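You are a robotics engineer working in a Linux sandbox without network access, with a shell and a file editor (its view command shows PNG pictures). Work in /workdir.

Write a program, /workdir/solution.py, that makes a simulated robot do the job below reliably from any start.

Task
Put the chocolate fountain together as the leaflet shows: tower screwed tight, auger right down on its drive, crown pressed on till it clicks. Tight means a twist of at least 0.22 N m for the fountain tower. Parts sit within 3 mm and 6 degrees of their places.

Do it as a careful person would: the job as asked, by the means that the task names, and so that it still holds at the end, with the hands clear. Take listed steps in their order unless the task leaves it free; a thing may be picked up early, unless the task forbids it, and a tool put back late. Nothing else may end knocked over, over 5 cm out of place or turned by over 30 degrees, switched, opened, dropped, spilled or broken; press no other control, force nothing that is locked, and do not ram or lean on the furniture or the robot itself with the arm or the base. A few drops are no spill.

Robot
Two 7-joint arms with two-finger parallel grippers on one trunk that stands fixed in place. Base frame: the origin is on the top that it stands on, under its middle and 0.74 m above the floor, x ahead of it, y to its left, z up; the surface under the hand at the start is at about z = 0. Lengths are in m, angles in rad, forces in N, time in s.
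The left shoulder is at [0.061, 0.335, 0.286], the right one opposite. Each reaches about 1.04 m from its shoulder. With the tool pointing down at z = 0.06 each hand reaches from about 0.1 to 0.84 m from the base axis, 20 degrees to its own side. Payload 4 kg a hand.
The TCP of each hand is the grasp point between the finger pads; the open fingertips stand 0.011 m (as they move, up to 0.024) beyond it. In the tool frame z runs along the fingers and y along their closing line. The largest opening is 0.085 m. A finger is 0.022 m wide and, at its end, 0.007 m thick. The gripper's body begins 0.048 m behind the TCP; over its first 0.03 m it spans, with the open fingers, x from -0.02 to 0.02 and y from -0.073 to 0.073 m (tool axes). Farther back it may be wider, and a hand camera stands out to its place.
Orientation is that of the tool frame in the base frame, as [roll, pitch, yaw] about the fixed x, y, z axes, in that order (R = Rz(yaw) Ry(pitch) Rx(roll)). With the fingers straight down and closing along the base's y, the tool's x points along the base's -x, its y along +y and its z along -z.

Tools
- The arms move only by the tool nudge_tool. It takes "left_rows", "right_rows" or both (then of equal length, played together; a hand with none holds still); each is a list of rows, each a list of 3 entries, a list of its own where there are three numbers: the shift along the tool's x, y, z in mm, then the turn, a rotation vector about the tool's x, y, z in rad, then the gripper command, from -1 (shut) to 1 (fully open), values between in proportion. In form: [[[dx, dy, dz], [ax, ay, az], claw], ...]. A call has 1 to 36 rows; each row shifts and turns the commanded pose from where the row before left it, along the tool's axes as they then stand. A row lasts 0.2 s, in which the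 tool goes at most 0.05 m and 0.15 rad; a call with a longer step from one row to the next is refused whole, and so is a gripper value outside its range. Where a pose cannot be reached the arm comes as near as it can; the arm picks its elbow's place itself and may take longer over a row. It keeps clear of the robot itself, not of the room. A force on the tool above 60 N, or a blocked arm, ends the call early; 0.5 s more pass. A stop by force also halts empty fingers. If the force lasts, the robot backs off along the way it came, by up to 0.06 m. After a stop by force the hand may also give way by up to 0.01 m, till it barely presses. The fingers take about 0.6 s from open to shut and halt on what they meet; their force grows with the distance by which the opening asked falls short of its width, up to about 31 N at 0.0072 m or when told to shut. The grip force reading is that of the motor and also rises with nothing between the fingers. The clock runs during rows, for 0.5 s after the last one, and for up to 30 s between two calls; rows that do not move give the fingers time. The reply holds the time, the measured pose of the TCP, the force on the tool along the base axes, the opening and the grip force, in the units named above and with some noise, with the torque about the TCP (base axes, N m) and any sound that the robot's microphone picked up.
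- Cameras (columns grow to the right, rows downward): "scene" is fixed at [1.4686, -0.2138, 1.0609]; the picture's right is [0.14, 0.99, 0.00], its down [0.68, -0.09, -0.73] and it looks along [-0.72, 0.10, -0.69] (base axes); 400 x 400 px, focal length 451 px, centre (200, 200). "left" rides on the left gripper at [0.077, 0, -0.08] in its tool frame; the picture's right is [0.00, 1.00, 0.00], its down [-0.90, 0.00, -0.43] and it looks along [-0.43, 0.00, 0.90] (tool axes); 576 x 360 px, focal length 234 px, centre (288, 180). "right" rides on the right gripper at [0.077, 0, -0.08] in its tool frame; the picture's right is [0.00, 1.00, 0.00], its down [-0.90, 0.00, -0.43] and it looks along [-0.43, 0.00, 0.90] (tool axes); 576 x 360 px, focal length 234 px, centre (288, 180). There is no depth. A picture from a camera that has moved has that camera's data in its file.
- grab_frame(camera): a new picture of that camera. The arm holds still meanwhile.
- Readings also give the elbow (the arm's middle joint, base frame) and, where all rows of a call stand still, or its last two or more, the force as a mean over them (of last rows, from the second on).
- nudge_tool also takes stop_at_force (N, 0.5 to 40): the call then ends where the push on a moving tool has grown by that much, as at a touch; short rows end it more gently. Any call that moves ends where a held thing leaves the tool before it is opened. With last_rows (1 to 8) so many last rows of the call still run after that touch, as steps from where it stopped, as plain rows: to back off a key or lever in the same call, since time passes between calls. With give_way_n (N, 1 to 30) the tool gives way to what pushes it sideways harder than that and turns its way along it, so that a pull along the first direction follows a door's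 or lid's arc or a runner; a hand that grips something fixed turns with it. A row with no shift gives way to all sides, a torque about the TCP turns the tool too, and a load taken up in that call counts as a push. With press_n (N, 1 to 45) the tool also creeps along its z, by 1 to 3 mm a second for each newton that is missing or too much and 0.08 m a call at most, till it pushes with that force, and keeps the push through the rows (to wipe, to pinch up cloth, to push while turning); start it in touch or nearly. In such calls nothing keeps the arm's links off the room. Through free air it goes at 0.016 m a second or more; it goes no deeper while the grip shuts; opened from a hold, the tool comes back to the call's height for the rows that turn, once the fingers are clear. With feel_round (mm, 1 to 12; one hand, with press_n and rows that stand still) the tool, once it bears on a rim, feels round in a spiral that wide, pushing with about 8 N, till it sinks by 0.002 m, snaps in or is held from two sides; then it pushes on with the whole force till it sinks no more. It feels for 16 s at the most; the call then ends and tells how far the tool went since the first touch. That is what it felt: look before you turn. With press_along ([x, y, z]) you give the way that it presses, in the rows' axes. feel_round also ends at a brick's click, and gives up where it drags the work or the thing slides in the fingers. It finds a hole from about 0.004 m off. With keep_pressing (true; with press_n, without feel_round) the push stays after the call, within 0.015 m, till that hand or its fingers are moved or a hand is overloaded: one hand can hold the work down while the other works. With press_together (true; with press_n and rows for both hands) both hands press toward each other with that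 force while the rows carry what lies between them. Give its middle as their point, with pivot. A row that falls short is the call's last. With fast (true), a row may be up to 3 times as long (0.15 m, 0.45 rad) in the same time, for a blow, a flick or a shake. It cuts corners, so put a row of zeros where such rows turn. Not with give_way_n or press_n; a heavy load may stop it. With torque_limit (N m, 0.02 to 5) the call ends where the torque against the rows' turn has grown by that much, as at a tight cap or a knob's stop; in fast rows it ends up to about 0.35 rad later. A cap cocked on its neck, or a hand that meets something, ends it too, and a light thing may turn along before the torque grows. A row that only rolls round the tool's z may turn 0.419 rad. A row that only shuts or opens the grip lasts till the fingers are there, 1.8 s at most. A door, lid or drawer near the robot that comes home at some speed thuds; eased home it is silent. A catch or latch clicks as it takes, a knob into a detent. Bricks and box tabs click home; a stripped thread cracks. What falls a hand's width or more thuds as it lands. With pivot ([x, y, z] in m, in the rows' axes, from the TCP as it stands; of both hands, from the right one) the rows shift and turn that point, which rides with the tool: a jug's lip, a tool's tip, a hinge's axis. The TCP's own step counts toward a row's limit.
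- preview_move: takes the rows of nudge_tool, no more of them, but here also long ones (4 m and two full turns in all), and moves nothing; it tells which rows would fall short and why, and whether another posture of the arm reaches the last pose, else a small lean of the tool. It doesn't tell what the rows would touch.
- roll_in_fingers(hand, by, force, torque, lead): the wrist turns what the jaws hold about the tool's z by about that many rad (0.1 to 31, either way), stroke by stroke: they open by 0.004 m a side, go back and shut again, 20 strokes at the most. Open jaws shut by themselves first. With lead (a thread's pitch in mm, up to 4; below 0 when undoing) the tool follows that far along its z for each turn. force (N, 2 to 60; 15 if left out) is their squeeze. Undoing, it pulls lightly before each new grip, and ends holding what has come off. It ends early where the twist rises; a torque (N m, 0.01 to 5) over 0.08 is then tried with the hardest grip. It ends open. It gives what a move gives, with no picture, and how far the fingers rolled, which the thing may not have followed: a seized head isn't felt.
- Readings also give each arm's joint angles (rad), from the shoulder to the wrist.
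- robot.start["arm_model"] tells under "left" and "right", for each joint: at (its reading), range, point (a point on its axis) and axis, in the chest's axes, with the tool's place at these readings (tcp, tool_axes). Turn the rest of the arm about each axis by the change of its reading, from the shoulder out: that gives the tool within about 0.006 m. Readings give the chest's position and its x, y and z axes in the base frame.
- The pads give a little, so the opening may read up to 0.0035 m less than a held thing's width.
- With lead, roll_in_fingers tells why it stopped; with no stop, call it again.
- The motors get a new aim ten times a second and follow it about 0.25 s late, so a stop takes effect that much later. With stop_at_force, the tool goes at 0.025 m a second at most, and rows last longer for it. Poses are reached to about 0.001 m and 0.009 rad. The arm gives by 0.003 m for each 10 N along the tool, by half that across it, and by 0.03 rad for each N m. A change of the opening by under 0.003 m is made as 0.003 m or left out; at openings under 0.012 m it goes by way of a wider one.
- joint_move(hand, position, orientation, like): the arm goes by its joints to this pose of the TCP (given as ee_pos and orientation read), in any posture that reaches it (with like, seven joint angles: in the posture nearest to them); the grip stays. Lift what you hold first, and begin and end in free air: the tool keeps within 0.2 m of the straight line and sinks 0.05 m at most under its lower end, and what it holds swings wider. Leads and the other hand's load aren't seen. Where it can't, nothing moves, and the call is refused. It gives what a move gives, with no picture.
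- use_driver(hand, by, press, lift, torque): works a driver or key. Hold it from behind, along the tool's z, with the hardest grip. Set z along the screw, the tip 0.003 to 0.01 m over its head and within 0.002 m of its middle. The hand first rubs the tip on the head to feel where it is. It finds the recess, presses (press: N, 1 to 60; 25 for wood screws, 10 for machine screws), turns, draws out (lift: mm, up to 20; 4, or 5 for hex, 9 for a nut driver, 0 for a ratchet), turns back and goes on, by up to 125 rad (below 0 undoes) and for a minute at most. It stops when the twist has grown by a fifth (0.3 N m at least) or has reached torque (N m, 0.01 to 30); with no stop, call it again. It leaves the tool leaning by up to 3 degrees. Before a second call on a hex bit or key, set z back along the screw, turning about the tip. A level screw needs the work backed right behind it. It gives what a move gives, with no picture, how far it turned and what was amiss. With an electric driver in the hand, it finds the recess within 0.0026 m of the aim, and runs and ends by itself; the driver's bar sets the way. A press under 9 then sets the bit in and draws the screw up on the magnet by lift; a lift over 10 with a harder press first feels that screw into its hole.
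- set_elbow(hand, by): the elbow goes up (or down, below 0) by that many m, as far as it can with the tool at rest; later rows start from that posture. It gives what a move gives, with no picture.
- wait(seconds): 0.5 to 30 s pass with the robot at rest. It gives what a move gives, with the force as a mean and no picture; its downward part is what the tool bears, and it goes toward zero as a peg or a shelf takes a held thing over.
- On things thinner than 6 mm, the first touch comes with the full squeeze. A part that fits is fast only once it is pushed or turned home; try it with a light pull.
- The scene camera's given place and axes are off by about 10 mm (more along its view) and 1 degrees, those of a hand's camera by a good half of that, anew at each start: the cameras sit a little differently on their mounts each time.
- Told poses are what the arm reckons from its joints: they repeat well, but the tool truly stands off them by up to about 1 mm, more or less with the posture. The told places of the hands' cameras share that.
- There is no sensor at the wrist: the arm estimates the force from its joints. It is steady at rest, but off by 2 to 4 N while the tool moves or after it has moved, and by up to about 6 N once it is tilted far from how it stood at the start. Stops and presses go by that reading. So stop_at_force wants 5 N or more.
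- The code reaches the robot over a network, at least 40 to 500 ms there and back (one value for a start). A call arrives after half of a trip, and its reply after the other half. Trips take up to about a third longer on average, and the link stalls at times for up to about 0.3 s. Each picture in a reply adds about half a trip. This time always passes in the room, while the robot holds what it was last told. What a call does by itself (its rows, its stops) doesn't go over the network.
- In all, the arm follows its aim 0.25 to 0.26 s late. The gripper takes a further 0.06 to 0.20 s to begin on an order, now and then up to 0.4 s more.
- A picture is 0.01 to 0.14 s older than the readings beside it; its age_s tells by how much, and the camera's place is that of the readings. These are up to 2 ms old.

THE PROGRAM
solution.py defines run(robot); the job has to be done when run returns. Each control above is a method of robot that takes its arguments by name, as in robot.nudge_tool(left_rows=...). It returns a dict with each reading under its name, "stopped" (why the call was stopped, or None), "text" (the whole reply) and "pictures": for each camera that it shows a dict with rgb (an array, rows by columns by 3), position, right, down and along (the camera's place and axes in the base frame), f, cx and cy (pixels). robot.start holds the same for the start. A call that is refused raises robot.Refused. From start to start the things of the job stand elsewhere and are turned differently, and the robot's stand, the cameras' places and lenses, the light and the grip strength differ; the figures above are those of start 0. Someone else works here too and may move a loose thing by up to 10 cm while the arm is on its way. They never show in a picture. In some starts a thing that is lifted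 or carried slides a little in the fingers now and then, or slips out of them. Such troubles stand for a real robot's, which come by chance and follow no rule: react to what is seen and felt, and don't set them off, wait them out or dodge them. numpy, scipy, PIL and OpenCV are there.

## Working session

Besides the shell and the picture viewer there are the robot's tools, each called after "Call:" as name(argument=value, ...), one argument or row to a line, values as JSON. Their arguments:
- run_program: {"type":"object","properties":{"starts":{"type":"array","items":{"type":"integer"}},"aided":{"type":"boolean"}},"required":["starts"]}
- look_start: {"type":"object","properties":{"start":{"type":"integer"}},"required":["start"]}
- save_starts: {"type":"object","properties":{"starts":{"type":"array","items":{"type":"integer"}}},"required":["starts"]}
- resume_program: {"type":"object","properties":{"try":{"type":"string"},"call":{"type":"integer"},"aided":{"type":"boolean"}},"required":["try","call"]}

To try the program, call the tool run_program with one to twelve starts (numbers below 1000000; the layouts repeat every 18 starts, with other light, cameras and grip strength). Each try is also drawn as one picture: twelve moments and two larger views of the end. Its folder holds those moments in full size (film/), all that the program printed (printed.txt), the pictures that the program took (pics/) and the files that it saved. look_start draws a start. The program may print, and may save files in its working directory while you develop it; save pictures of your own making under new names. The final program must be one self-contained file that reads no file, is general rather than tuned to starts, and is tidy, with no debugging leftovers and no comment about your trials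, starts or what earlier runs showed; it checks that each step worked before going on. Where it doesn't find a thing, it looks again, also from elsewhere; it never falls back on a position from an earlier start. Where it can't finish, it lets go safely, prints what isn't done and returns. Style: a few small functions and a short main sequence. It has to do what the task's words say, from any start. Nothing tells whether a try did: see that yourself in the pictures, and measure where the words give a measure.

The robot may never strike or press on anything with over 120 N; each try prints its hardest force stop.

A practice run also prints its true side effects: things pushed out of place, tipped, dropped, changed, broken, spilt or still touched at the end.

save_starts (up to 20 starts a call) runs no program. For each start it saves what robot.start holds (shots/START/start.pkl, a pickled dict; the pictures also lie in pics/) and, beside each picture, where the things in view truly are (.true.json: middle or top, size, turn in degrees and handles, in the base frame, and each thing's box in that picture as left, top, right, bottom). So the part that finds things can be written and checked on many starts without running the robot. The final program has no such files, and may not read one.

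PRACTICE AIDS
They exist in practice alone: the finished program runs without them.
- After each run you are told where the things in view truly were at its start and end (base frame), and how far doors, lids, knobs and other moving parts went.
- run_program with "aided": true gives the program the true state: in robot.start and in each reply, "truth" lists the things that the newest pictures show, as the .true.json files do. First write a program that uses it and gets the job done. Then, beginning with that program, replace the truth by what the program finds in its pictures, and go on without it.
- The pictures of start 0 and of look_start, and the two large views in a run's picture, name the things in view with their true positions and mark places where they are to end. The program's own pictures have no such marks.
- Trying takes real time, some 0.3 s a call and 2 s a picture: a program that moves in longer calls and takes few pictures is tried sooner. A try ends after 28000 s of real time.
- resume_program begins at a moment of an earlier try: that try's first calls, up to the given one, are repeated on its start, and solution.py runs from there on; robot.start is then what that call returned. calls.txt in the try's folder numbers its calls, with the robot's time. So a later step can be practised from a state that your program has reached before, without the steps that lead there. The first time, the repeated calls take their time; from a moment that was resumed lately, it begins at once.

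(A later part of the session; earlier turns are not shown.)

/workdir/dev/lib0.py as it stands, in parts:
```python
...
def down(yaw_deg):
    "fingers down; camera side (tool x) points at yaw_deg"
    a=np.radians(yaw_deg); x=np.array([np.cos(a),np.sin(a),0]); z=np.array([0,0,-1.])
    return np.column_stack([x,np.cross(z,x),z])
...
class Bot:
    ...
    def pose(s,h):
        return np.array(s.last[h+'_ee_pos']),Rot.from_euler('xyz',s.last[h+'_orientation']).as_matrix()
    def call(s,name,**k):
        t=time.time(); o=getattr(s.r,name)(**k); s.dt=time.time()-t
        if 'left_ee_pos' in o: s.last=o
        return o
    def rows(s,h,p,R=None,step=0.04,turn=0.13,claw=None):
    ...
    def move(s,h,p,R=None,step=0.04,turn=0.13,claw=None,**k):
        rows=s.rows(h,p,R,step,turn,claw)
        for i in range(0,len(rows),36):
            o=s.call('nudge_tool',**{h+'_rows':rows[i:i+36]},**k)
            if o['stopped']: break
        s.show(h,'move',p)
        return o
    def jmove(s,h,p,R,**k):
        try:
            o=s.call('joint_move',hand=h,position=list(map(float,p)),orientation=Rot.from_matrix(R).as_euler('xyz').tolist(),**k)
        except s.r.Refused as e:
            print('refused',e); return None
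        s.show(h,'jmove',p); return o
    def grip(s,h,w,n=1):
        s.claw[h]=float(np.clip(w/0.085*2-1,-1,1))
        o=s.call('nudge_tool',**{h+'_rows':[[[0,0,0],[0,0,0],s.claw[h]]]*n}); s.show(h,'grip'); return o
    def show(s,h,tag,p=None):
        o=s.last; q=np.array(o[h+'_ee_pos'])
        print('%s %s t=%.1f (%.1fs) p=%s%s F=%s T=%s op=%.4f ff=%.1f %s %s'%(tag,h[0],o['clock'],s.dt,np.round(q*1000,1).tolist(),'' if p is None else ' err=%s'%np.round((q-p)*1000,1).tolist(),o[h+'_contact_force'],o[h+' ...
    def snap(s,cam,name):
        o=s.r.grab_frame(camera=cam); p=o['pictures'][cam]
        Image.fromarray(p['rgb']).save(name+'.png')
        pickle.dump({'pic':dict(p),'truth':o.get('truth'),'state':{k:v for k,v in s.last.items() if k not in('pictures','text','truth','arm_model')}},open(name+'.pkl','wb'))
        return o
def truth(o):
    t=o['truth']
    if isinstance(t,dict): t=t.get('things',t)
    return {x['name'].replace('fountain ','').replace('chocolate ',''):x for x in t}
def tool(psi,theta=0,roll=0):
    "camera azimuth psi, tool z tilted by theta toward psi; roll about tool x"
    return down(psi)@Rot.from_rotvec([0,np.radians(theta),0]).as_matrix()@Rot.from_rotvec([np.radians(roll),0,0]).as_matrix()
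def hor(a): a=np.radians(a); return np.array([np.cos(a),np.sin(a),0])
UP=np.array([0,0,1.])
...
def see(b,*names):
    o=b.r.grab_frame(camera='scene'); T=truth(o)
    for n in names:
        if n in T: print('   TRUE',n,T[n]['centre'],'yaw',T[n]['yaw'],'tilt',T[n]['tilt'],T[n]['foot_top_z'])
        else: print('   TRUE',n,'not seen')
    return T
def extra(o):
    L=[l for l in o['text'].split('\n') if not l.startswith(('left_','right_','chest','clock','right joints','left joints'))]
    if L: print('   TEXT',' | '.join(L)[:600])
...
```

View /workdir/v/a.png

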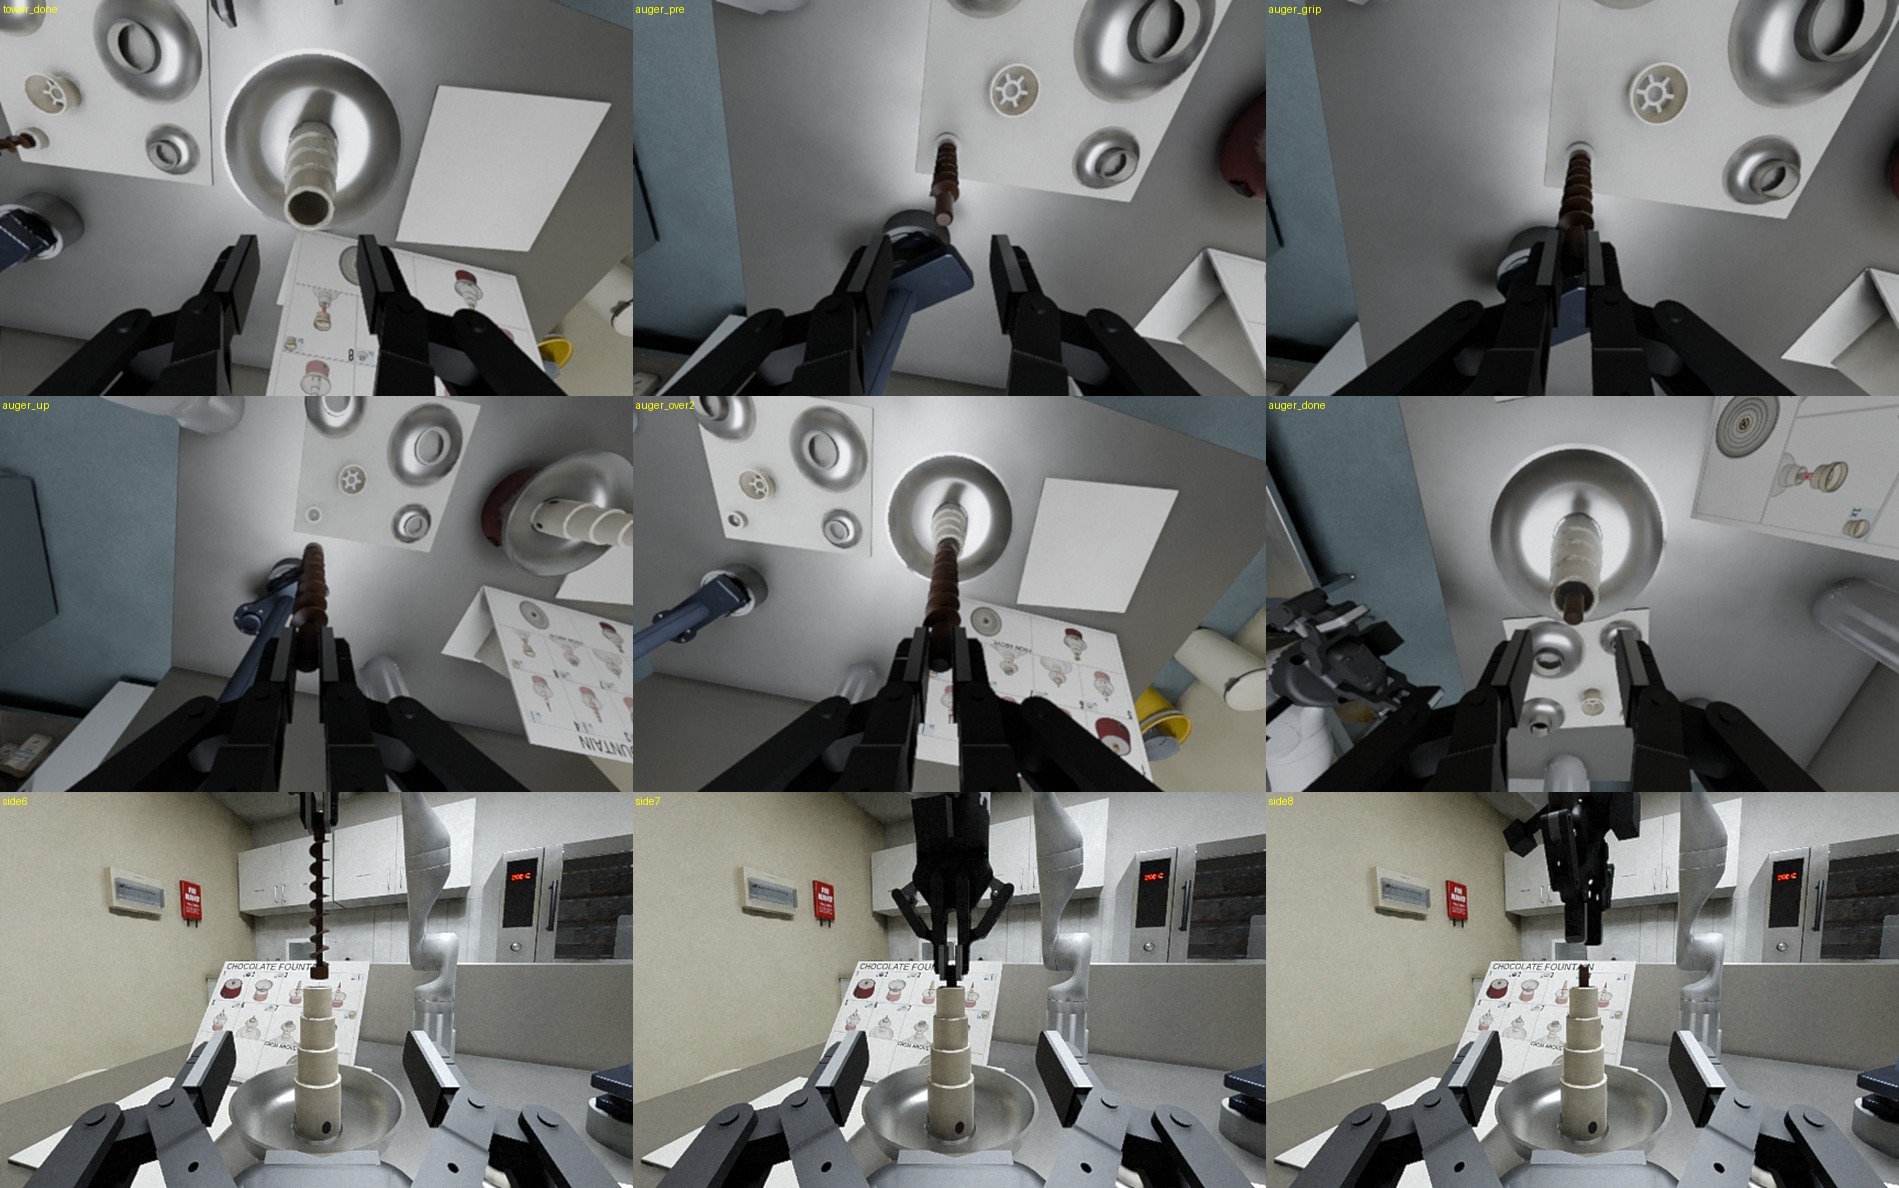

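```bash
cd /workdir
cat > dev/e8.py <<'EOF'
def run(robot):
    b=Bot(robot); h='left'; b.claw['right']=0
    T=see(b,'base'); B=np.array([*T['base']['centre'][:2],0])
    b.move('right',[0.45,-0.3,0.42],tool(20))
    b.move(h,b.pose(h)[0]+[0,0.1,0.1])
    R=tool(-115,68); G=np.array([-0.009,0,0.013])
    b.jmove(h,[0.35,0.15,0.3],R,like=[0,0.6,0,1.6,-1.2,1.4,1.5]); print(b.last['left_joint angles'],b.last['left_elbow'])
    o=b.r.preview_move(left_rows=b.rows(h,[0.3,0.1,0.05],tool(-170,68))); print(o)
    for n,H,ro,seat in (('large tier',0.037,0.0265,0.134),('medium tier',0.033,0.023,0.172),('small tier',0.029,0.0195,0.203)):
        s=n[:3]
        R=tool(-135 if s=='med' else -115,68)
        g=np.array([*T[n]['centre'][:2],0.008+H-0.007])-R@G
        b.move(h,g+UP*0.2-R[:,2]*0.02,R,claw=(2*ro+0.02)/0.0425-1)
        b.move(h,g+UP*0.03-R[:,2]*0.02,R); b.snap(h,s+'_pre'); print(b.last['left_joint angles'],b.last['left_elbow'])
        b.move(h,g,R,stop_at_force=8); b.grip(h,0); see(b,n); b.snap(h,s+'_grip')
        p=B+UP*0.31-R@G
        b.move(h,[g[0],g[1],p[2]],R); b.move(h,p,R); print(b.last['left_joint angles'],b.last['left_elbow']); b.snap(h,s+'_over')
        p[2]+=seat+0.06-0.31+(0.02 if s!='sma' else 0)
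        b.move(h,p+UP*0.005,R,step=0.015); b.move(h,p,R); T=see(b,n)
        p=b.pose(h)[0]+np.r_[B[:2]-T[n]['centre'][:2],0]
        b.move(h,p,R); b.snap(h,s+'_on')
        p[2]=seat+0.007-(R@G)[2]
        b.move(h,p-UP*0.004,R,step=0.004,stop_at_force=6); see(b,n,'base')
        if b.pose(h)[0][2]>p[2]+0.003:
            extra(b.call('nudge_tool',left_rows=[[[0,0,0],[0,0,0],-1]]*3,press_n=8,feel_round=4,press_along=(R.T@-UP).tolist())); b.show(h,'feel',p); see(b,n,'base')
        b.snap(h,s+'_down')
        b.grip(h,2*ro+0.02); see(b,n)
        b.move(h,b.pose(h)[0]-R[:,2]*0.07); b.snap(h,s+'_done')
EOF
cat dev/lib0.py dev/e8.py > solution.py; tail -2 runs/008_start3/calls.txt
```

```text
90 222.8 s grab_frame
91 223.4 s grab_frame
```

Call:
resume_program(
  try="008_start3",
  call=89,
  aided=true,
)

```text
start 3: the program ran to its end; ended at 325 s after 71 calls; force stops 0; side effects: none; picture: runs/009_start3/film.png
truly, at the start (base frame, m): chocolate fountain base middle [0.455, -0.093, 0.051], turned 112.0 degrees; fountain basin middle [0.702, -0.314, 0.029], turned -32.0 degrees; fountain auger middle [0.109, 0.097, 0.093], turned 142.0 degrees; large fountain tier middle [0.329, 0.097, 0.027], turned 142.0 degrees; medium fountain tier middle [0.227, 0.23, 0.025], turned 124.0 degrees; small fountain tier middle [0.264, -0.013, 0.023], turned 142.0 degrees; fountain tower middle [0.178, 0.048, 0.088], turned 142.0 degrees; fountain crown middle [0.196, 0.115, 0.023], turned 142.0 degrees; fountain leaflet middle [0.434, -0.435, 0.133], turned 135.0 degrees; basin board middle [0.656, -0.294, 0.004], turned 145.0 degrees; fountain parts board middle [0.244, 0.098, 0.011], turned 142.0 degrees
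truly, at the end (base frame, m): chocolate fountain base middle [0.455, -0.093, 0.051], turned 110.0 degrees; fountain basin middle [0.456, -0.093, 0.093], turned -34.0 degrees; fountain auger middle [0.455, -0.093, 0.175], turned 37.0 degrees; large fountain tier middle [0.454, -0.093, 0.131], turned 141.0 degrees; medium fountain tier middle [0.455, -0.094, 0.17], turned 123.0 degrees; small fountain tier middle [0.455, -0.093, 0.205], turned 142.0 degrees; fountain tower middle [0.455, -0.093, 0.156], turned -179.0 degrees; fountain crown middle [0.196, 0.115, 0.023], turned 142.0 degrees; fountain leaflet middle [0.434, -0.435, 0.133], turned 135.0 degrees; fountain parts board middle [0.244, 0.098, 0.011], turned 142.0 degrees; basin board middle [0.656, -0.294, 0.004], turned 145.0 degrees
r [0.455, -0.094, 0.17] yaw 123.0 tilt 0 [0.153, 0.186]
   TRUE base [0.455, -0.093, 0.051] yaw 110.0 tilt 0 [0.0, 0.101]
grip l t=292.1 (3.9s) p=[460.9, -87.9, 192.6] F=[-3.0, -2.2, 1.7] T=[0.05, -0.25, 0.2] op=0.0664 ff=0.1  
   TRUE medium tier [0.455, -0.094, 0.17] yaw 123.0 tilt 0 [0.153, 0.186]
move l t=294.0 (1.8s) p=[506.7, -41.6, 219.2] err=[-0.1, 0.4, 0.4] F=[-1.7, -0.3, 1.9] T=[0.07, -0.27, 0.2] op=0.0664 ff=0.0  
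move l t=297.1 (4.5s) p=[275.6, 11.9, 250.4] err=[0.1, 0.2, -0.3] F=[-0.7, -1.6, 1.6] T=[0.1, -0.14, 0.08] op=0.0597 ff=0.0  
move l t=298.9 (3.5s) p=[274.9, 10.8, 79.7] err=[-0.6, -0.9, -1.0] F=[-0.4, 0.1, 0.6] T=[-0.14, 0.13, 0.28] op=0.0597 ff=0.0  
[-0.4, 1.269, -0.796, 2.155, -0.777, 0.494, 2.695] [0.426, 0.4921, 0.415]
move l t=302.0 (4.6s) p=[268.8, -4.0, 44.0] err=[1.1, 1.1, 0.8] F=[-0.4, 0.2, 2.4] T=[0.1, -0.01, 0.21] op=0.0597 ff=0.0  
grip l t=303.5 (2.2s) p=[268.3, -4.7, 44.0] F=[-0.3, 1.0, 1.0] T=[-0.11, -0.05, 0.31] op=0.0391 ff=38.5  
   TRUE small tier [0.264, -0.014, 0.023] yaw 142.0 tilt 0 [0.008, 0.037]
move l t=307.6 (5.3s) p=[267.5, -5.9, 322.1] err=[-0.2, -0.8, -1.1] F=[-1.2, 0.9, -0.1] T=[-0.15, 0.03, 0.26] op=0.0391 ff=39.0  
move l t=310.4 (6.0s) p=[458.6, -84.2, 324.4] err=[-0.1, 0.9, 1.2] F=[-0.7, -0.3, -0.1] T=[-0.13, 0.07, 0.3] op=0.0391 ff=38.4  
[-0.168, 0.897, -0.897, 1.396, -0.604, 1.098, 1.815] [0.38, 0.3921, 0.5522]
move l t=312.4 (3.3s) p=[458.1, -85.3, 280.8] err=[-0.6, -0.2, -0.4] F=[-1.3, -2.6, 0.0] T=[0.09, 0.01, 0.22] op=0.0391 ff=39.1  
move l t=313.4 (1.8s) p=[458.7, -84.4, 276.8] err=[0.0, 0.7, 0.6] F=[-2.1, -2.1, 0.5] T=[0.19, -0.12, 0.42] op=0.0391 ff=39.0  
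   TRUE small tier [0.454, -0.094, 0.256] yaw 141.0 tilt 0 [0.241, 0.27]
move l t=315.0 (2.6s) p=[460.3, -83.5, 276.9] err=[0.6, -0.1, 0.1] F=[0.1, -0.1, 0.0] T=[-0.02, -0.04, 0.12] op=0.0391 ff=39.2  
move l t=319.6 (12.4s) p=[459.2, -83.8, 225.7] err=[-0.5, -0.4, 6.5] F=[-1.2, -0.8, 1.8] T=[0.04, -0.04, 0.3] op=0.0391 ff=39.1 stopped in row 15 (left hand): the force on the tool changed by as muc 
   TRUE small tier [0.455, -0.093, 0.205] yaw 142.0 tilt 0 [0.19, 0.219]
   TRUE base [0.455, -0.093, 0.051] yaw 110.0 tilt 0 [0.0, 0.101]
grip l t=322.0 (3.4s) p=[459.2, -83.8, 225.7] F=[-1.2, -0.8, 1.4] T=[0.06, -0.04, 0.3] op=0.0597 ff=0.1  
   TRUE small tier [0.455, -0.093, 0.205] yaw 142.0 tilt 0 [0.19, 0.219]
move l t=324.4 (2.8s) p=[487.3, -26.6, 252.6] err=[0.7, -1.6, 0.7] F=[-1.8, -1.6, 0.6] T=[-0.14, 0.12, 0.25] op=0.0597 ff=0.1
```

```bash
cd /workdir; cut -c1-330 runs/009_start3/printed.txt | sed 's/ T=\[[^]]*\]//' | head -48
```

```text
   TRUE base [0.455, -0.093, 0.051] yaw 110.0 tilt 0 [0.0, 0.101]
move r t=225.7 (4.0s) p=[449.1, -300.3, 419.0] err=[-0.9, -0.3, -1.0] F=[0.3, -1.6, -0.3] op=0.0432 ff=0.1  
move l t=227.3 (2.1s) p=[510.0, 161.2, 318.2] err=[-0.2, -0.2, 1.2] F=[-2.2, -0.7, -0.1] op=0.0853 ff=0.1  
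jmove l t=231.1 (5.6s) p=[350.5, 150.0, 299.8] err=[0.5, 0.0, -0.2] F=[-0.9, -1.4, 0.1] op=0.0853 ff=0.1  
[-0.698, 0.661, -0.752, 1.873, -0.637, 1.375, 2.278] [0.2509, 0.4991, 0.6209]
{'stopped': None, 'text': 'every row is in reach', 'every row is in reach': '', 'truth': [{'name': 'chocolate fountain base', 'centre': [0.455, -0.093, 0.051], 'size': [0.15, 0.15, 0.101], 'yaw': 110.0, 'tilt': 0, 'foot_top_z': [0.0, 0.101]}, {'name': 'fountain basin', 'centre': [0.456, -0.093, 0.093], 'size': [0.188, 0.183, 0.0
move l t=232.6 (1.3s) p=[340.2, 121.8, 258.1] err=[-0.3, 0.1, -0.6] F=[-2.8, 1.6, 0.1] op=0.0731 ff=0.0  
move l t=234.6 (2.7s) p=[340.9, 122.0, 89.4] err=[0.4, 0.3, 0.7] F=[-2.1, -0.9, 0.9] op=0.0731 ff=0.1  
[-0.546, 1.129, -0.609, 1.962, -0.546, 0.922, 2.569] [0.38, 0.5329, 0.4691]
move l t=237.7 (2.8s) p=[332.8, 104.5, 51.5] err=[0.1, -0.4, 0.3] F=[-1.0, -0.9, 0.6] op=0.0731 ff=0.2  
grip l t=239.7 (3.9s) p=[333.0, 104.6, 51.8] F=[0.9, -0.1, 4.7] op=0.0528 ff=39.1  
   TRUE large tier [0.329, 0.097, 0.027] yaw 142.0 tilt 0 [0.008, 0.045]
move l t=243.0 (7.6s) p=[332.3, 105.8, 322.9] err=[-0.4, 0.9, -0.3] F=[-1.0, -0.4, 0.3] op=0.0528 ff=38.9  
move l t=245.1 (4.6s) p=[457.8, -86.1, 323.1] err=[-0.9, -1.0, -0.1] F=[-0.5, 0.3, -0.6] op=0.0528 ff=39.3  
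[-0.115, 0.855, -0.775, 1.398, -0.71, 1.147, 1.888] [0.3721, 0.373, 0.5651]
move l t=248.0 (4.7s) p=[459.1, -85.1, 232.0] err=[0.4, 0.0, -0.2] F=[-0.5, -1.2, -0.4] op=0.0528 ff=38.6  
move l t=249.0 (1.7s) p=[459.1, -85.1, 227.1] err=[0.4, 0.0, -0.1] F=[-1.3, -1.4, 1.8] op=0.0528 ff=38.0  
   TRUE large tier [0.455, -0.093, 0.201] yaw 141.0 tilt 0 [0.183, 0.22]
move l t=250.6 (2.2s) p=[458.8, -84.6, 227.6] err=[-0.3, 0.5, 0.5] F=[-1.7, -1.0, 0.1] op=0.0528 ff=38.6  
move l t=256.2 (11.2s) p=[458.2, -85.4, 155.8] err=[-0.9, -0.3, 5.6] F=[-1.2, -1.4, 1.9] op=0.0528 ff=38.6 stopped in row 20 (left hand): the force on the tool changed by as muc 
   TRUE large tier [0.454, -0.093, 0.131] yaw 141.0 tilt 0 [0.112, 0.149]
   TRUE base [0.455, -0.093, 0.051] yaw 110.0 tilt 0 [0.0, 0.101]
grip l t=258.6 (3.9s) p=[458.2, -85.4, 155.7] F=[-1.3, -1.8, 1.4] op=0.0731 ff=0.0  
   TRUE large tier [0.454, -0.093, 0.131] yaw 141.0 tilt 0 [0.112, 0.149]
move l t=260.3 (2.5s) p=[485.5, -26.9, 182.3] err=[-0.1, -0.3, 0.4] F=[-0.4, 0.5, 0.9] op=0.0731 ff=0.0  
move l t=264.0 (6.2s) p=[246.7, 249.9, 254.9] err=[0.4, 0.6, 0.2] F=[-0.3, 0.5, 1.7] op=0.0664 ff=0.1  
move l t=266.0 (3.5s) p=[246.2, 248.5, 83.5] err=[-0.1, -0.8, -1.2] F=[-0.6, 0.8, 1.3] op=0.0664 ff=0.2  
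[-0.696, 1.133, -0.569, 1.95, -0.106, 1.197, 2.581] [0.347, 0.578, 0.4671]
move l t=269.0 (3.0s) p=[233.7, 236.2, 47.8] err=[0.6, 0.1, 0.6] F=[-1.3, -0.9, -0.4] op=0.0664 ff=0.1  
grip l t=271.0 (4.1s) p=[233.8, 236.1, 47.8] F=[-1.9, 0.0, 2.0] op=0.0464 ff=38.9  
   TRUE medium tier [0.227, 0.23, 0.025] yaw 124.0 tilt 0 [0.008, 0.041]
move l t=274.6 (5.6s) p=[233.9, 236.1, 323.6] err=[0.8, -0.0, 0.4] F=[-0.1, -0.2, -0.3] op=0.0464 ff=38.6  
move l t=278.2 (7.6s) p=[461.8, -85.6, 322.1] err=[0.7, 1.3, -1.1] F=[-1.4, -0.9, 1.6] op=0.0464 ff=38.6  
[0.079, 1.052, -0.742, 0.909, -0.524, 1.616, 1.806] [0.4231, 0.3092, 0.4982]
move l t=281.2 (5.1s) p=[461.0, -87.5, 270.3] err=[-0.1, -0.6, 0.1] F=[-0.1, 1.5, -0.1] op=0.0464 ff=38.3  
move l t=282.2 (1.9s) p=[461.7, -86.4, 265.9] err=[0.6, 0.5, 0.7] F=[-2.1, -0.8, -1.9] op=0.0464 ff=38.8  
   TRUE medium tier [0.455, -0.093, 0.243] yaw 123.0 tilt 0 [0.226, 0.26]
move l t=283.8 (3.0s) p=[461.5, -86.5, 266.2] err=[-0.2, -0.1, 0.3] F=[-2.1, -0.9, -1.8] op=0.0464 ff=38.4  
move l t=289.5 (13.4s) p=[460.9, -87.8, 192.7] err=[-0.8, -1.4, 4.5] F=[0.5, -1.4, 0.6] op=0.0464 ff=38.1 stopped in row 20 (left hand): the force on the tool changed by as muc 
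   TRUE medium tier [0.455, -0.094, 0.17] yaw 123.0 tilt 0 [0.153, 0.186]
   TRUE base [0.455, -0.093, 0.051] yaw 110.0 tilt 0 [0.0, 0.101]
grip l t=292.1 (3.9s) p=[460.9, -87.9, 192.6] F=[-3.0, -2.2, 1.7] op=0.0664 ff=0.1  
   TRUE medium tier [0.455, -0.094, 0.17] yaw 123.0 tilt 0 [0.153, 0.186]
move l t=294.0 (1.8s) p=[506.7, -41.6, 219.2] err=[-0.1, 0.4, 0.4] F=[-1.7, -0.3, 1.9] op=0.0664 ff=0.0  
move l t=297.1 (4.5s) p=[275.6, 11.9, 250.4] err=[0.1, 0.2, -0.3] F=[-0.7, -1.6, 1.6] op=0.0597 ff=0.0  
move l t=298.9 (3.5s) p=[274.9, 10.8, 79.7] err=[-0.6, -0.9, -1.0] F=[-0.4, 0.1, 0.6] op=0.0597 ff=0.0  
[-0.4, 1.269, -0.796, 2.155, -0.777, 0.494, 2.695] [0.426, 0.4921, 0.415]
move l t=302.0 (4.6s) p=[268.8, -4.0, 44.0] err=[1.1, 1.1, 0.8] F=[-0.4, 0.2, 2.4] op=0.0597 ff=0.0  
```

```bash
cd /workdir
cat > dev/e9.py <<'EOF'
def run(robot):
    b=Bot(robot); h='right'; b.claw['right']=0.6; b.claw['left']=0.4
    T=see(b,'base'); B=np.array([*T['base']['centre'][:2],0])
    b.move('left',[0.58,0.08,0.25],tool(-125,75))
    t=np.array([*T['crown']['centre'][:2],0.038]); R=tool(60)
    b.move(h,[0.3,-0.1,0.4],R)
    b.move(h,t+UP*0.25,R); b.move(h,t+UP*0.05,R); b.snap(h,'crown_pre')
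    b.move(h,t+UP*0.006,R,stop_at_force=8); extra(b.grip(h,0)); b.snap(h,'crown_grip'); see(b,'crown')
    b.move(h,t+UP*0.28,R); b.snap(h,'crown_up')
    p=B+UP*(0.27+0.036)
    b.move(h,p,R); T=see(b,'crown'); b.snap(h,'crown_over')
    p=b.pose(h)[0]+np.r_[B[:2]-T['crown']['centre'][:2],0]
    b.move(h,p,R)
    extra(b.move(h,p-UP*0.055,R,step=0.003,stop_at_force=6)); see(b,'crown','auger'); b.snap('left','side9')
    for f in (8,14,20,28):
        o=b.call('nudge_tool',right_rows=[[[0,0,0],[0,0,0],-1]]*8,press_n=f); b.show(h,'press%d'%f); extra(o); see(b,'crown'); print([k for k in o if not k.startswith(('left_','right_'))])
    b.snap(h,'crown_down')
    b.move(h,b.pose(h)[0]+UP*0.003,stop_at_force=6); see(b,'crown')
    b.grip(h,0.07); b.move(h,b.pose(h)[0]+UP*0.06); see(b,'crown','auger','tower');  b.snap(h,'crown_done'); b.snap('left','side10')
EOF
cat dev/lib0.py dev/e9.py > solution.py; tail -2 runs/009_start3/calls.txt
```

```text
159 324.4 s nudge_tool
160 324.8 s grab_frame
```

Call:
resume_program(
  try="009_start3",
  call=159,
  aided=true,
)

```text
start 3: the program ran to its end; ended at 371 s after 35 calls; force stops 0; side effects: none; picture: runs/010_start3/film.png
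truly, at the start (base frame, m): chocolate fountain base middle [0.455, -0.093, 0.051], turned 112.0 degrees; fountain basin middle [0.702, -0.314, 0.029], turned -32.0 degrees; fountain auger middle [0.109, 0.097, 0.093], turned 142.0 degrees; large fountain tier middle [0.329, 0.097, 0.027], turned 142.0 degrees; medium fountain tier middle [0.227, 0.23, 0.025], turned 124.0 degrees; small fountain tier middle [0.264, -0.013, 0.023], turned 142.0 degrees; fountain tower middle [0.178, 0.048, 0.088], turned 142.0 degrees; fountain crown middle [0.196, 0.115, 0.023], turned 142.0 degrees; fountain leaflet middle [0.434, -0.435, 0.133], turned 135.0 degrees; basin board middle [0.656, -0.294, 0.004], turned 145.0 degrees; fountain parts board middle [0.244, 0.098, 0.011], turned 142.0 degrees
truly, at the end (base frame, m): chocolate fountain base middle [0.455, -0.093, 0.051], turned 110.0 degrees; fountain basin middle [0.456, -0.093, 0.093], turned -34.0 degrees; fountain auger middle [0.455, -0.093, 0.175], turned 37.0 degrees; large fountain tier middle [0.454, -0.093, 0.131], turned 141.0 degrees; medium fountain tier middle [0.455, -0.094, 0.17], turned 123.0 degrees; small fountain tier middle [0.455, -0.093, 0.205], turned 142.0 degrees; fountain tower middle [0.455, -0.093, 0.156], turned -179.0 degrees; fountain crown middle [0.455, -0.093, 0.241], turned 133.0 degrees; fountain leaflet middle [0.434, -0.435, 0.133], turned 135.0 degrees; basin board middle [0.656, -0.294, 0.004], turned 145.0 degrees; fountain parts board middle [0.244, 0.098, 0.011], turned 142.0 degrees
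12.5s) p=[455.5, -94.3, 263.7] err=[-0.5, 0.0, 13.7] F=[-1.3, -1.2, 0.0] T=[0.27, -0.19, 0.07] op=0.0481 ff=38.4 stopped in row 17 (right hand): the force on the tool changed by as mu 
   TEXT stopped in row 17 (right hand): the force on the tool changed by as much as was asked; the commanded pose now lies on the row's line, as far along as the tool got
   TRUE crown [0.455, -0.093, 0.242] yaw 141.0 tilt 0 [0.227, 0.257]
   TRUE auger [0.455, -0.093, 0.175] yaw 37.0 tilt 0 [0.09, 0.26]
press8 r t=355.0 (9.5s) p=[455.1, -94.7, 262.5] F=[-4.5, -2.6, 7.4] T=[0.27, -0.09, 0.15] op=0.0481 ff=38.7  [('heard', 'snap')]
   TEXT heard: snap
   TRUE crown [0.455, -0.093, 0.241] yaw 141.0 tilt 0 [0.226, 0.256]
['stopped', 'text', 'clock', "right joints allow a turn about the tool's z of", 'chest position', 'chest axes', 'heard', 'truth', 'pictures']
press14 r t=357.9 (9.6s) p=[455.1, -94.7, 262.5] F=[-6.0, -3.8, 14.4] T=[0.28, 0.0, 0.14] op=0.0481 ff=39.2  
   TRUE crown [0.455, -0.093, 0.241] yaw 141.0 tilt 0 [0.226, 0.256]
['stopped', 'text', 'clock', "right joints allow a turn about the tool's z of", 'chest position', 'chest axes', 'truth', 'pictures']
press20 r t=360.8 (9.1s) p=[455.9, -93.2, 257.7] F=[-3.7, -2.2, 17.1] T=[0.29, 0.09, 0.18] op=0.0464 ff=33.7  
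   TRUE crown [0.455, -0.093, 0.241] yaw 134.0 tilt 0 [0.226, 0.256]
['stopped', 'text', 'clock', "right joints allow a turn about the tool's z of", 'chest position', 'chest axes', 'truth', 'pictures']
press28 r t=363.8 (11.2s) p=[455.8, -92.9, 256.2] F=[-6.1, -4.4, 27.7] T=[0.38, 0.1, 0.2] op=0.0461 ff=32.5  
   TRUE crown [0.455, -0.093, 0.241] yaw 133.0 tilt 0 [0.226, 0.256]
['stopped', 'text', 'clock', "right joints allow a turn about the tool's z of", 'chest position', 'chest axes', 'truth', 'pictures']
move r t=366.2 (5.7s) p=[455.8, -92.8, 256.0] err=[0.0, 0.1, -3.2] F=[-0.6, -0.7, 1.0] T=[0.27, -0.03, 0.07] op=0.0461 ff=32.9 stopped in row 1 (right hand): the force on the tool changed by as muc 
   TRUE crown [0.455, -0.093, 0.241] yaw 133.0 tilt 0 [0.226, 0.256]
grip r t=367.8 (3.1s) p=[456.1, -92.9, 255.0] F=[-0.9, 0.1, -0.3] T=[0.14, -0.13, 0.01] op=0.0699 ff=0.0  
move r t=369.0 (1.9s) p=[455.3, -93.4, 307.8] err=[-0.8, -0.5, -7.2] F=[-0.7, -0.5, -1.0] T=[0.25, -0.13, -0.01] op=0.0699 ff=0.1  
   TRUE crown [0.455, -0.093, 0.241] yaw 133.0 tilt 0 [0.226, 0.256]
   TRUE auger [0.455, -0.093, 0.175] yaw 37.0 tilt 0 [0.09, 0.26]
   TRUE tower [0.455, -0.093, 0.156] yaw -179.0 tilt 0 [0.076, 0.236]
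```

View /workdir/runs/010_start3/film.png

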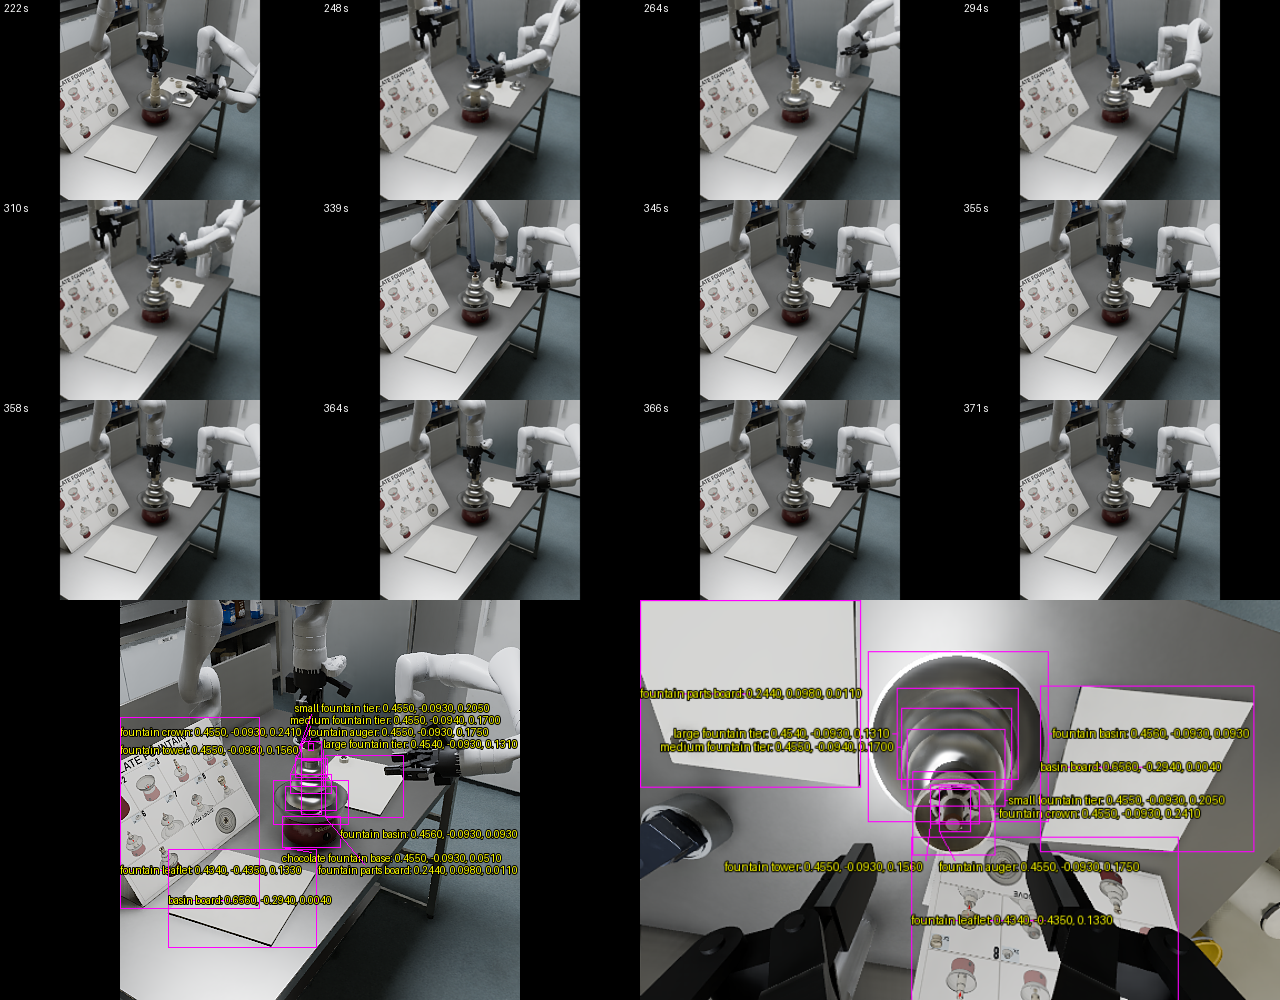

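```bash
cd /workdir
cat > dev/e10.py <<'EOF'
class Log(Bot):
    def __init__(s,r):
        super().__init__(r); s.T=truth(r.start); s.held=None; s.rel=None
    def show(s,h,tag,p=None):
        o=s.last; T=truth(o); msg=''
        for n,t in T.items():
            if n in s.T and n!=s.held and (np.abs(np.array(t['centre'])-s.T[n]['centre']).max()>0.0035): msg+=' MOVED %s %s->%s t%d;'%(n,s.T[n]['centre'],t['centre'],t['tilt'])
        s.T.update(T)
        if s.held in T and h==s.hand:
            q,R=s.pose(h); rel=np.round(R.T@(np.array(T[s.held]['centre'])-q)*1000)
            msg+=' rel %s tilt %d z %.3f'%(rel.tolist(),T[s.held]['tilt'],T[s.held]['centre'][2])
            if s.rel is not None and np.abs(rel-s.rel).max()>2.5: msg+=' SLID'
            s.rel=rel
        print('%s %s t=%.0f p=%s op=%.4f %s %s%s'%(tag,h[0],o['clock'],np.round(np.array(o[h+'_ee_pos'])*1000).astype(int).tolist(),o[h+'_opening'],(o['stopped'] or '')[:110],o.get('heard',''),msg))
    def snap(s,cam,name):
        o=Bot.snap(s,cam,name); s.last=dict(s.last,truth=o['truth']); s.show(cam,'snap '+name); return o
def spin(b,h,a,step=0.4,dz=0,**k):
    n=int(np.ceil(abs(a)/step)); o=b.call('nudge_tool',**{h+'_rows':[[[0,0,dz/n],[0,0,a/n],b.claw[h]]]*n},**k); b.show(h,'spin'); return o
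def pick(b,h,n,off,R,w,back):
    for k in range(3):
        c=np.array(b.T[n]['centre']); g=c+off
        p=b.pose(h)[0]; top=max(p[2],0.3)
        b.move(h,[p[0],p[1],top]); b.move(h,[*(g+back)[:2],top],R,claw=w/0.0425-1)
        b.move(h,g+back,R); b.snap(h,n[:5]+'_pre%d'%k)
        if np.abs(np.array(b.T[n]['centre'])-c).max()>0.003: continue
        if b.T[n]['tilt']>20: raise StopIteration
        b.move(h,g,R,stop_at_force=8); b.grip(h,0); b.held=n; b.hand=h; b.rel=None; b.snap(h,n[:5]+'_grip%d'%k)
        b.move(h,g+UP*0.03,R)
        return
def over(b,h,n,R,B,foot,high):
    p=b.pose(h)[0]; d=p-b.T[n]['centre']; H=b.T[n]['size'][2]/2
    b.move(h,[p[0],p[1],high+H+d[2]]); b.snap(h,n[:5]+'_up')
    p,R0=b.pose(h); d=R@R0.T@(p-b.T[n]['centre'])
    b.move(h,B+UP*(high+H)+d,R); b.move(h,B+UP*(foot+H)+d,R); b.snap(h,n[:5]+'_over')
    if h=='right': b.snap('left',n[:5]+'_obs')
    d=b.pose(h)[0]-b.T[n]['centre']
    if np.linalg.norm(d)>0.13 or b.last[h+'_opening']<0.001: print('LOST',n); b.snap('scene','lost'); raise StopIteration
    B=np.array([*b.T['base']['centre'][:2],0])
    b.move(h,B+UP*(foot+H)+d,R); return B+UP*H+d
def seat(b,h,n,p0,z):
    R=b.pose(h)[1]
    b.move(h,p0+UP*(z-0.005),R,step=0.005,stop_at_force=6)
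    if b.pose(h)[0][2]>p0[2]+z+0.004:
        extra(b.call('nudge_tool',**{h+'_rows':[[[0,0,0],[0,0,0],-1]]*3},press_n=8,feel_round=4,press_along=(R.T@-UP).tolist())); b.show(h,'feel')
def job(b):
    h='right'; B=np.array([*b.T['base']['centre'][:2],0])
    b.move('left',[0.42,0.42,0.4],down(20))
    for k,(psi,d) in enumerate([(45,[0.03,0.03,0.36]),(-40,[0,0,0.15]),(110,[0,0,0.15]),(45,[-0.1,0.17,0.32])]):
        b.move(h,B+d,down(psi)); b.snap(h,'calr%d'%k)
    b.move(h,[0.45,-0.35,0.42],down(20)); h='left'
    for k,(psi,d) in enumerate([(-45,[0.0,0.1,0.33]),(40,[0,0,0.15]),(-110,[0,0,0.15])]):
        b.move(h,B+d,down(psi)); b.snap(h,'call%d'%k)
    OBS=B+hor(65)*0.2
    b.move(h,OBS+UP*0.26,tool(-115,75)); b.snap(h,'call3'); h='right'
    R=tool(45,0,18); R=R if R[:,2]@hor(135)<0 else tool(45,0,-18)
    pick(b,h,'basin',hor(135)*0.0895+UP*0.0205-R[:,2]*0.004,R,0.036,-R[:,2]*0.05)
    p=over(b,h,'basin',R,B,0.108,0.13); seat(b,h,'basin',p,0.072); b.held=None; b.grip(h,0.035); b.move(h,b.pose(h)[0]-R[:,2]*0.05+UP*0.08); b.snap(h,'basin_done')
    pick(b,h,'tower',UP*0.07,tool(20),0.065,UP*0.06); R=tool(-25)
    p=over(b,h,'tower',R,B,0.108,0.2); seat(b,h,'tower',p,0.085); b.held=None
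    p=b.pose(h)[0]
    for i in range(6):
        b.grip(h,0.046); b.move(h,p-UP*min(0.009,0.0022*i)); spin(b,h,b.last[h+'_joint angles'][6]-2.6); b.grip(h,0)
        o=spin(b,h,5.0,step=0.3,press_n=6,torque_limit=0.25)
        if o['stopped']: break
    spin(b,h,0.4,step=0.025,press_n=20,torque_limit=0.45); print(b.T['tower'],b.T['base']['yaw'])
    b.grip(h,0.046); b.move(h,b.pose(h)[0]+UP*0.07); spin(b,h,b.last[h+'_joint angles'][6]+0.8); b.snap(h,'tower_done')
    b.move('left',OBS+UP*0.33,tool(-115,75))
    pick(b,h,'auger',UP*0.093,tool(45),0.04,UP*0.045)
    p=over(b,h,'auger',R,B,0.245,0.255); seat(b,h,'auger',p,0.09); spin(b,h,1.1,step=0.15,press_n=5); b.held=None; b.grip(h,0.04); b.move(h,b.pose(h)[0]+UP*0.05); b.snap(h,'auger_done'); b.snap('left','auger_done2')
    b.move(h,[0.45,-0.35,0.42],down(20)); h='left'; G=np.array([-0.009,0,0.013])
    for n,H,ro,z in (('large tier',0.037,0.0265,0.112),('medium tier',0.033,0.023,0.153),('small tier',0.029,0.0195,0.190)):
        R=tool(-140 if n[0]=='m' else -120,68)
        pick(b,h,n,UP*(H/2-0.007)-R@G,R,2*ro+0.02,UP*0.035-R[:,2]*0.02); R=tool(-115,68)
        p=over(b,h,n,R,B,0.27,0.28); seat(b,h,n,p,z); b.held=None; b.grip(h,2*ro+0.02); b.move(h,b.pose(h)[0]-R[:,2]*0.08); b.snap(h,n[:5]+'_done')
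    b.move('left',OBS+UP*0.3,tool(-115,75)); h='right'; R=tool(-25)
    b.move(h,[0.3,-0.15,0.4],tool(45))
    pick(b,h,'crown',UP*0.021,tool(45),0.068,UP*0.045)
    p=over(b,h,'crown',R,B,0.268,0.275); seat(b,h,'crown',p,0.227); b.held=None
    for f in (8,14,20):
        if b.last.get('heard'): break
        b.call('nudge_tool',right_rows=[[[0,0,0],[0,0,0],-1]]*6,press_n=f); b.show(h,'press%d'%f)
    b.grip(h,0.07); b.move(h,b.pose(h)[0]+UP*0.06); b.snap(h,'crown_done'); b.snap('left','crown_done2')
def run(robot):
    try: job(Log(robot))
    except StopIteration: pass
EOF
cat dev/lib0.py dev/e10.py > solution.py
```

```text
(no output)
```

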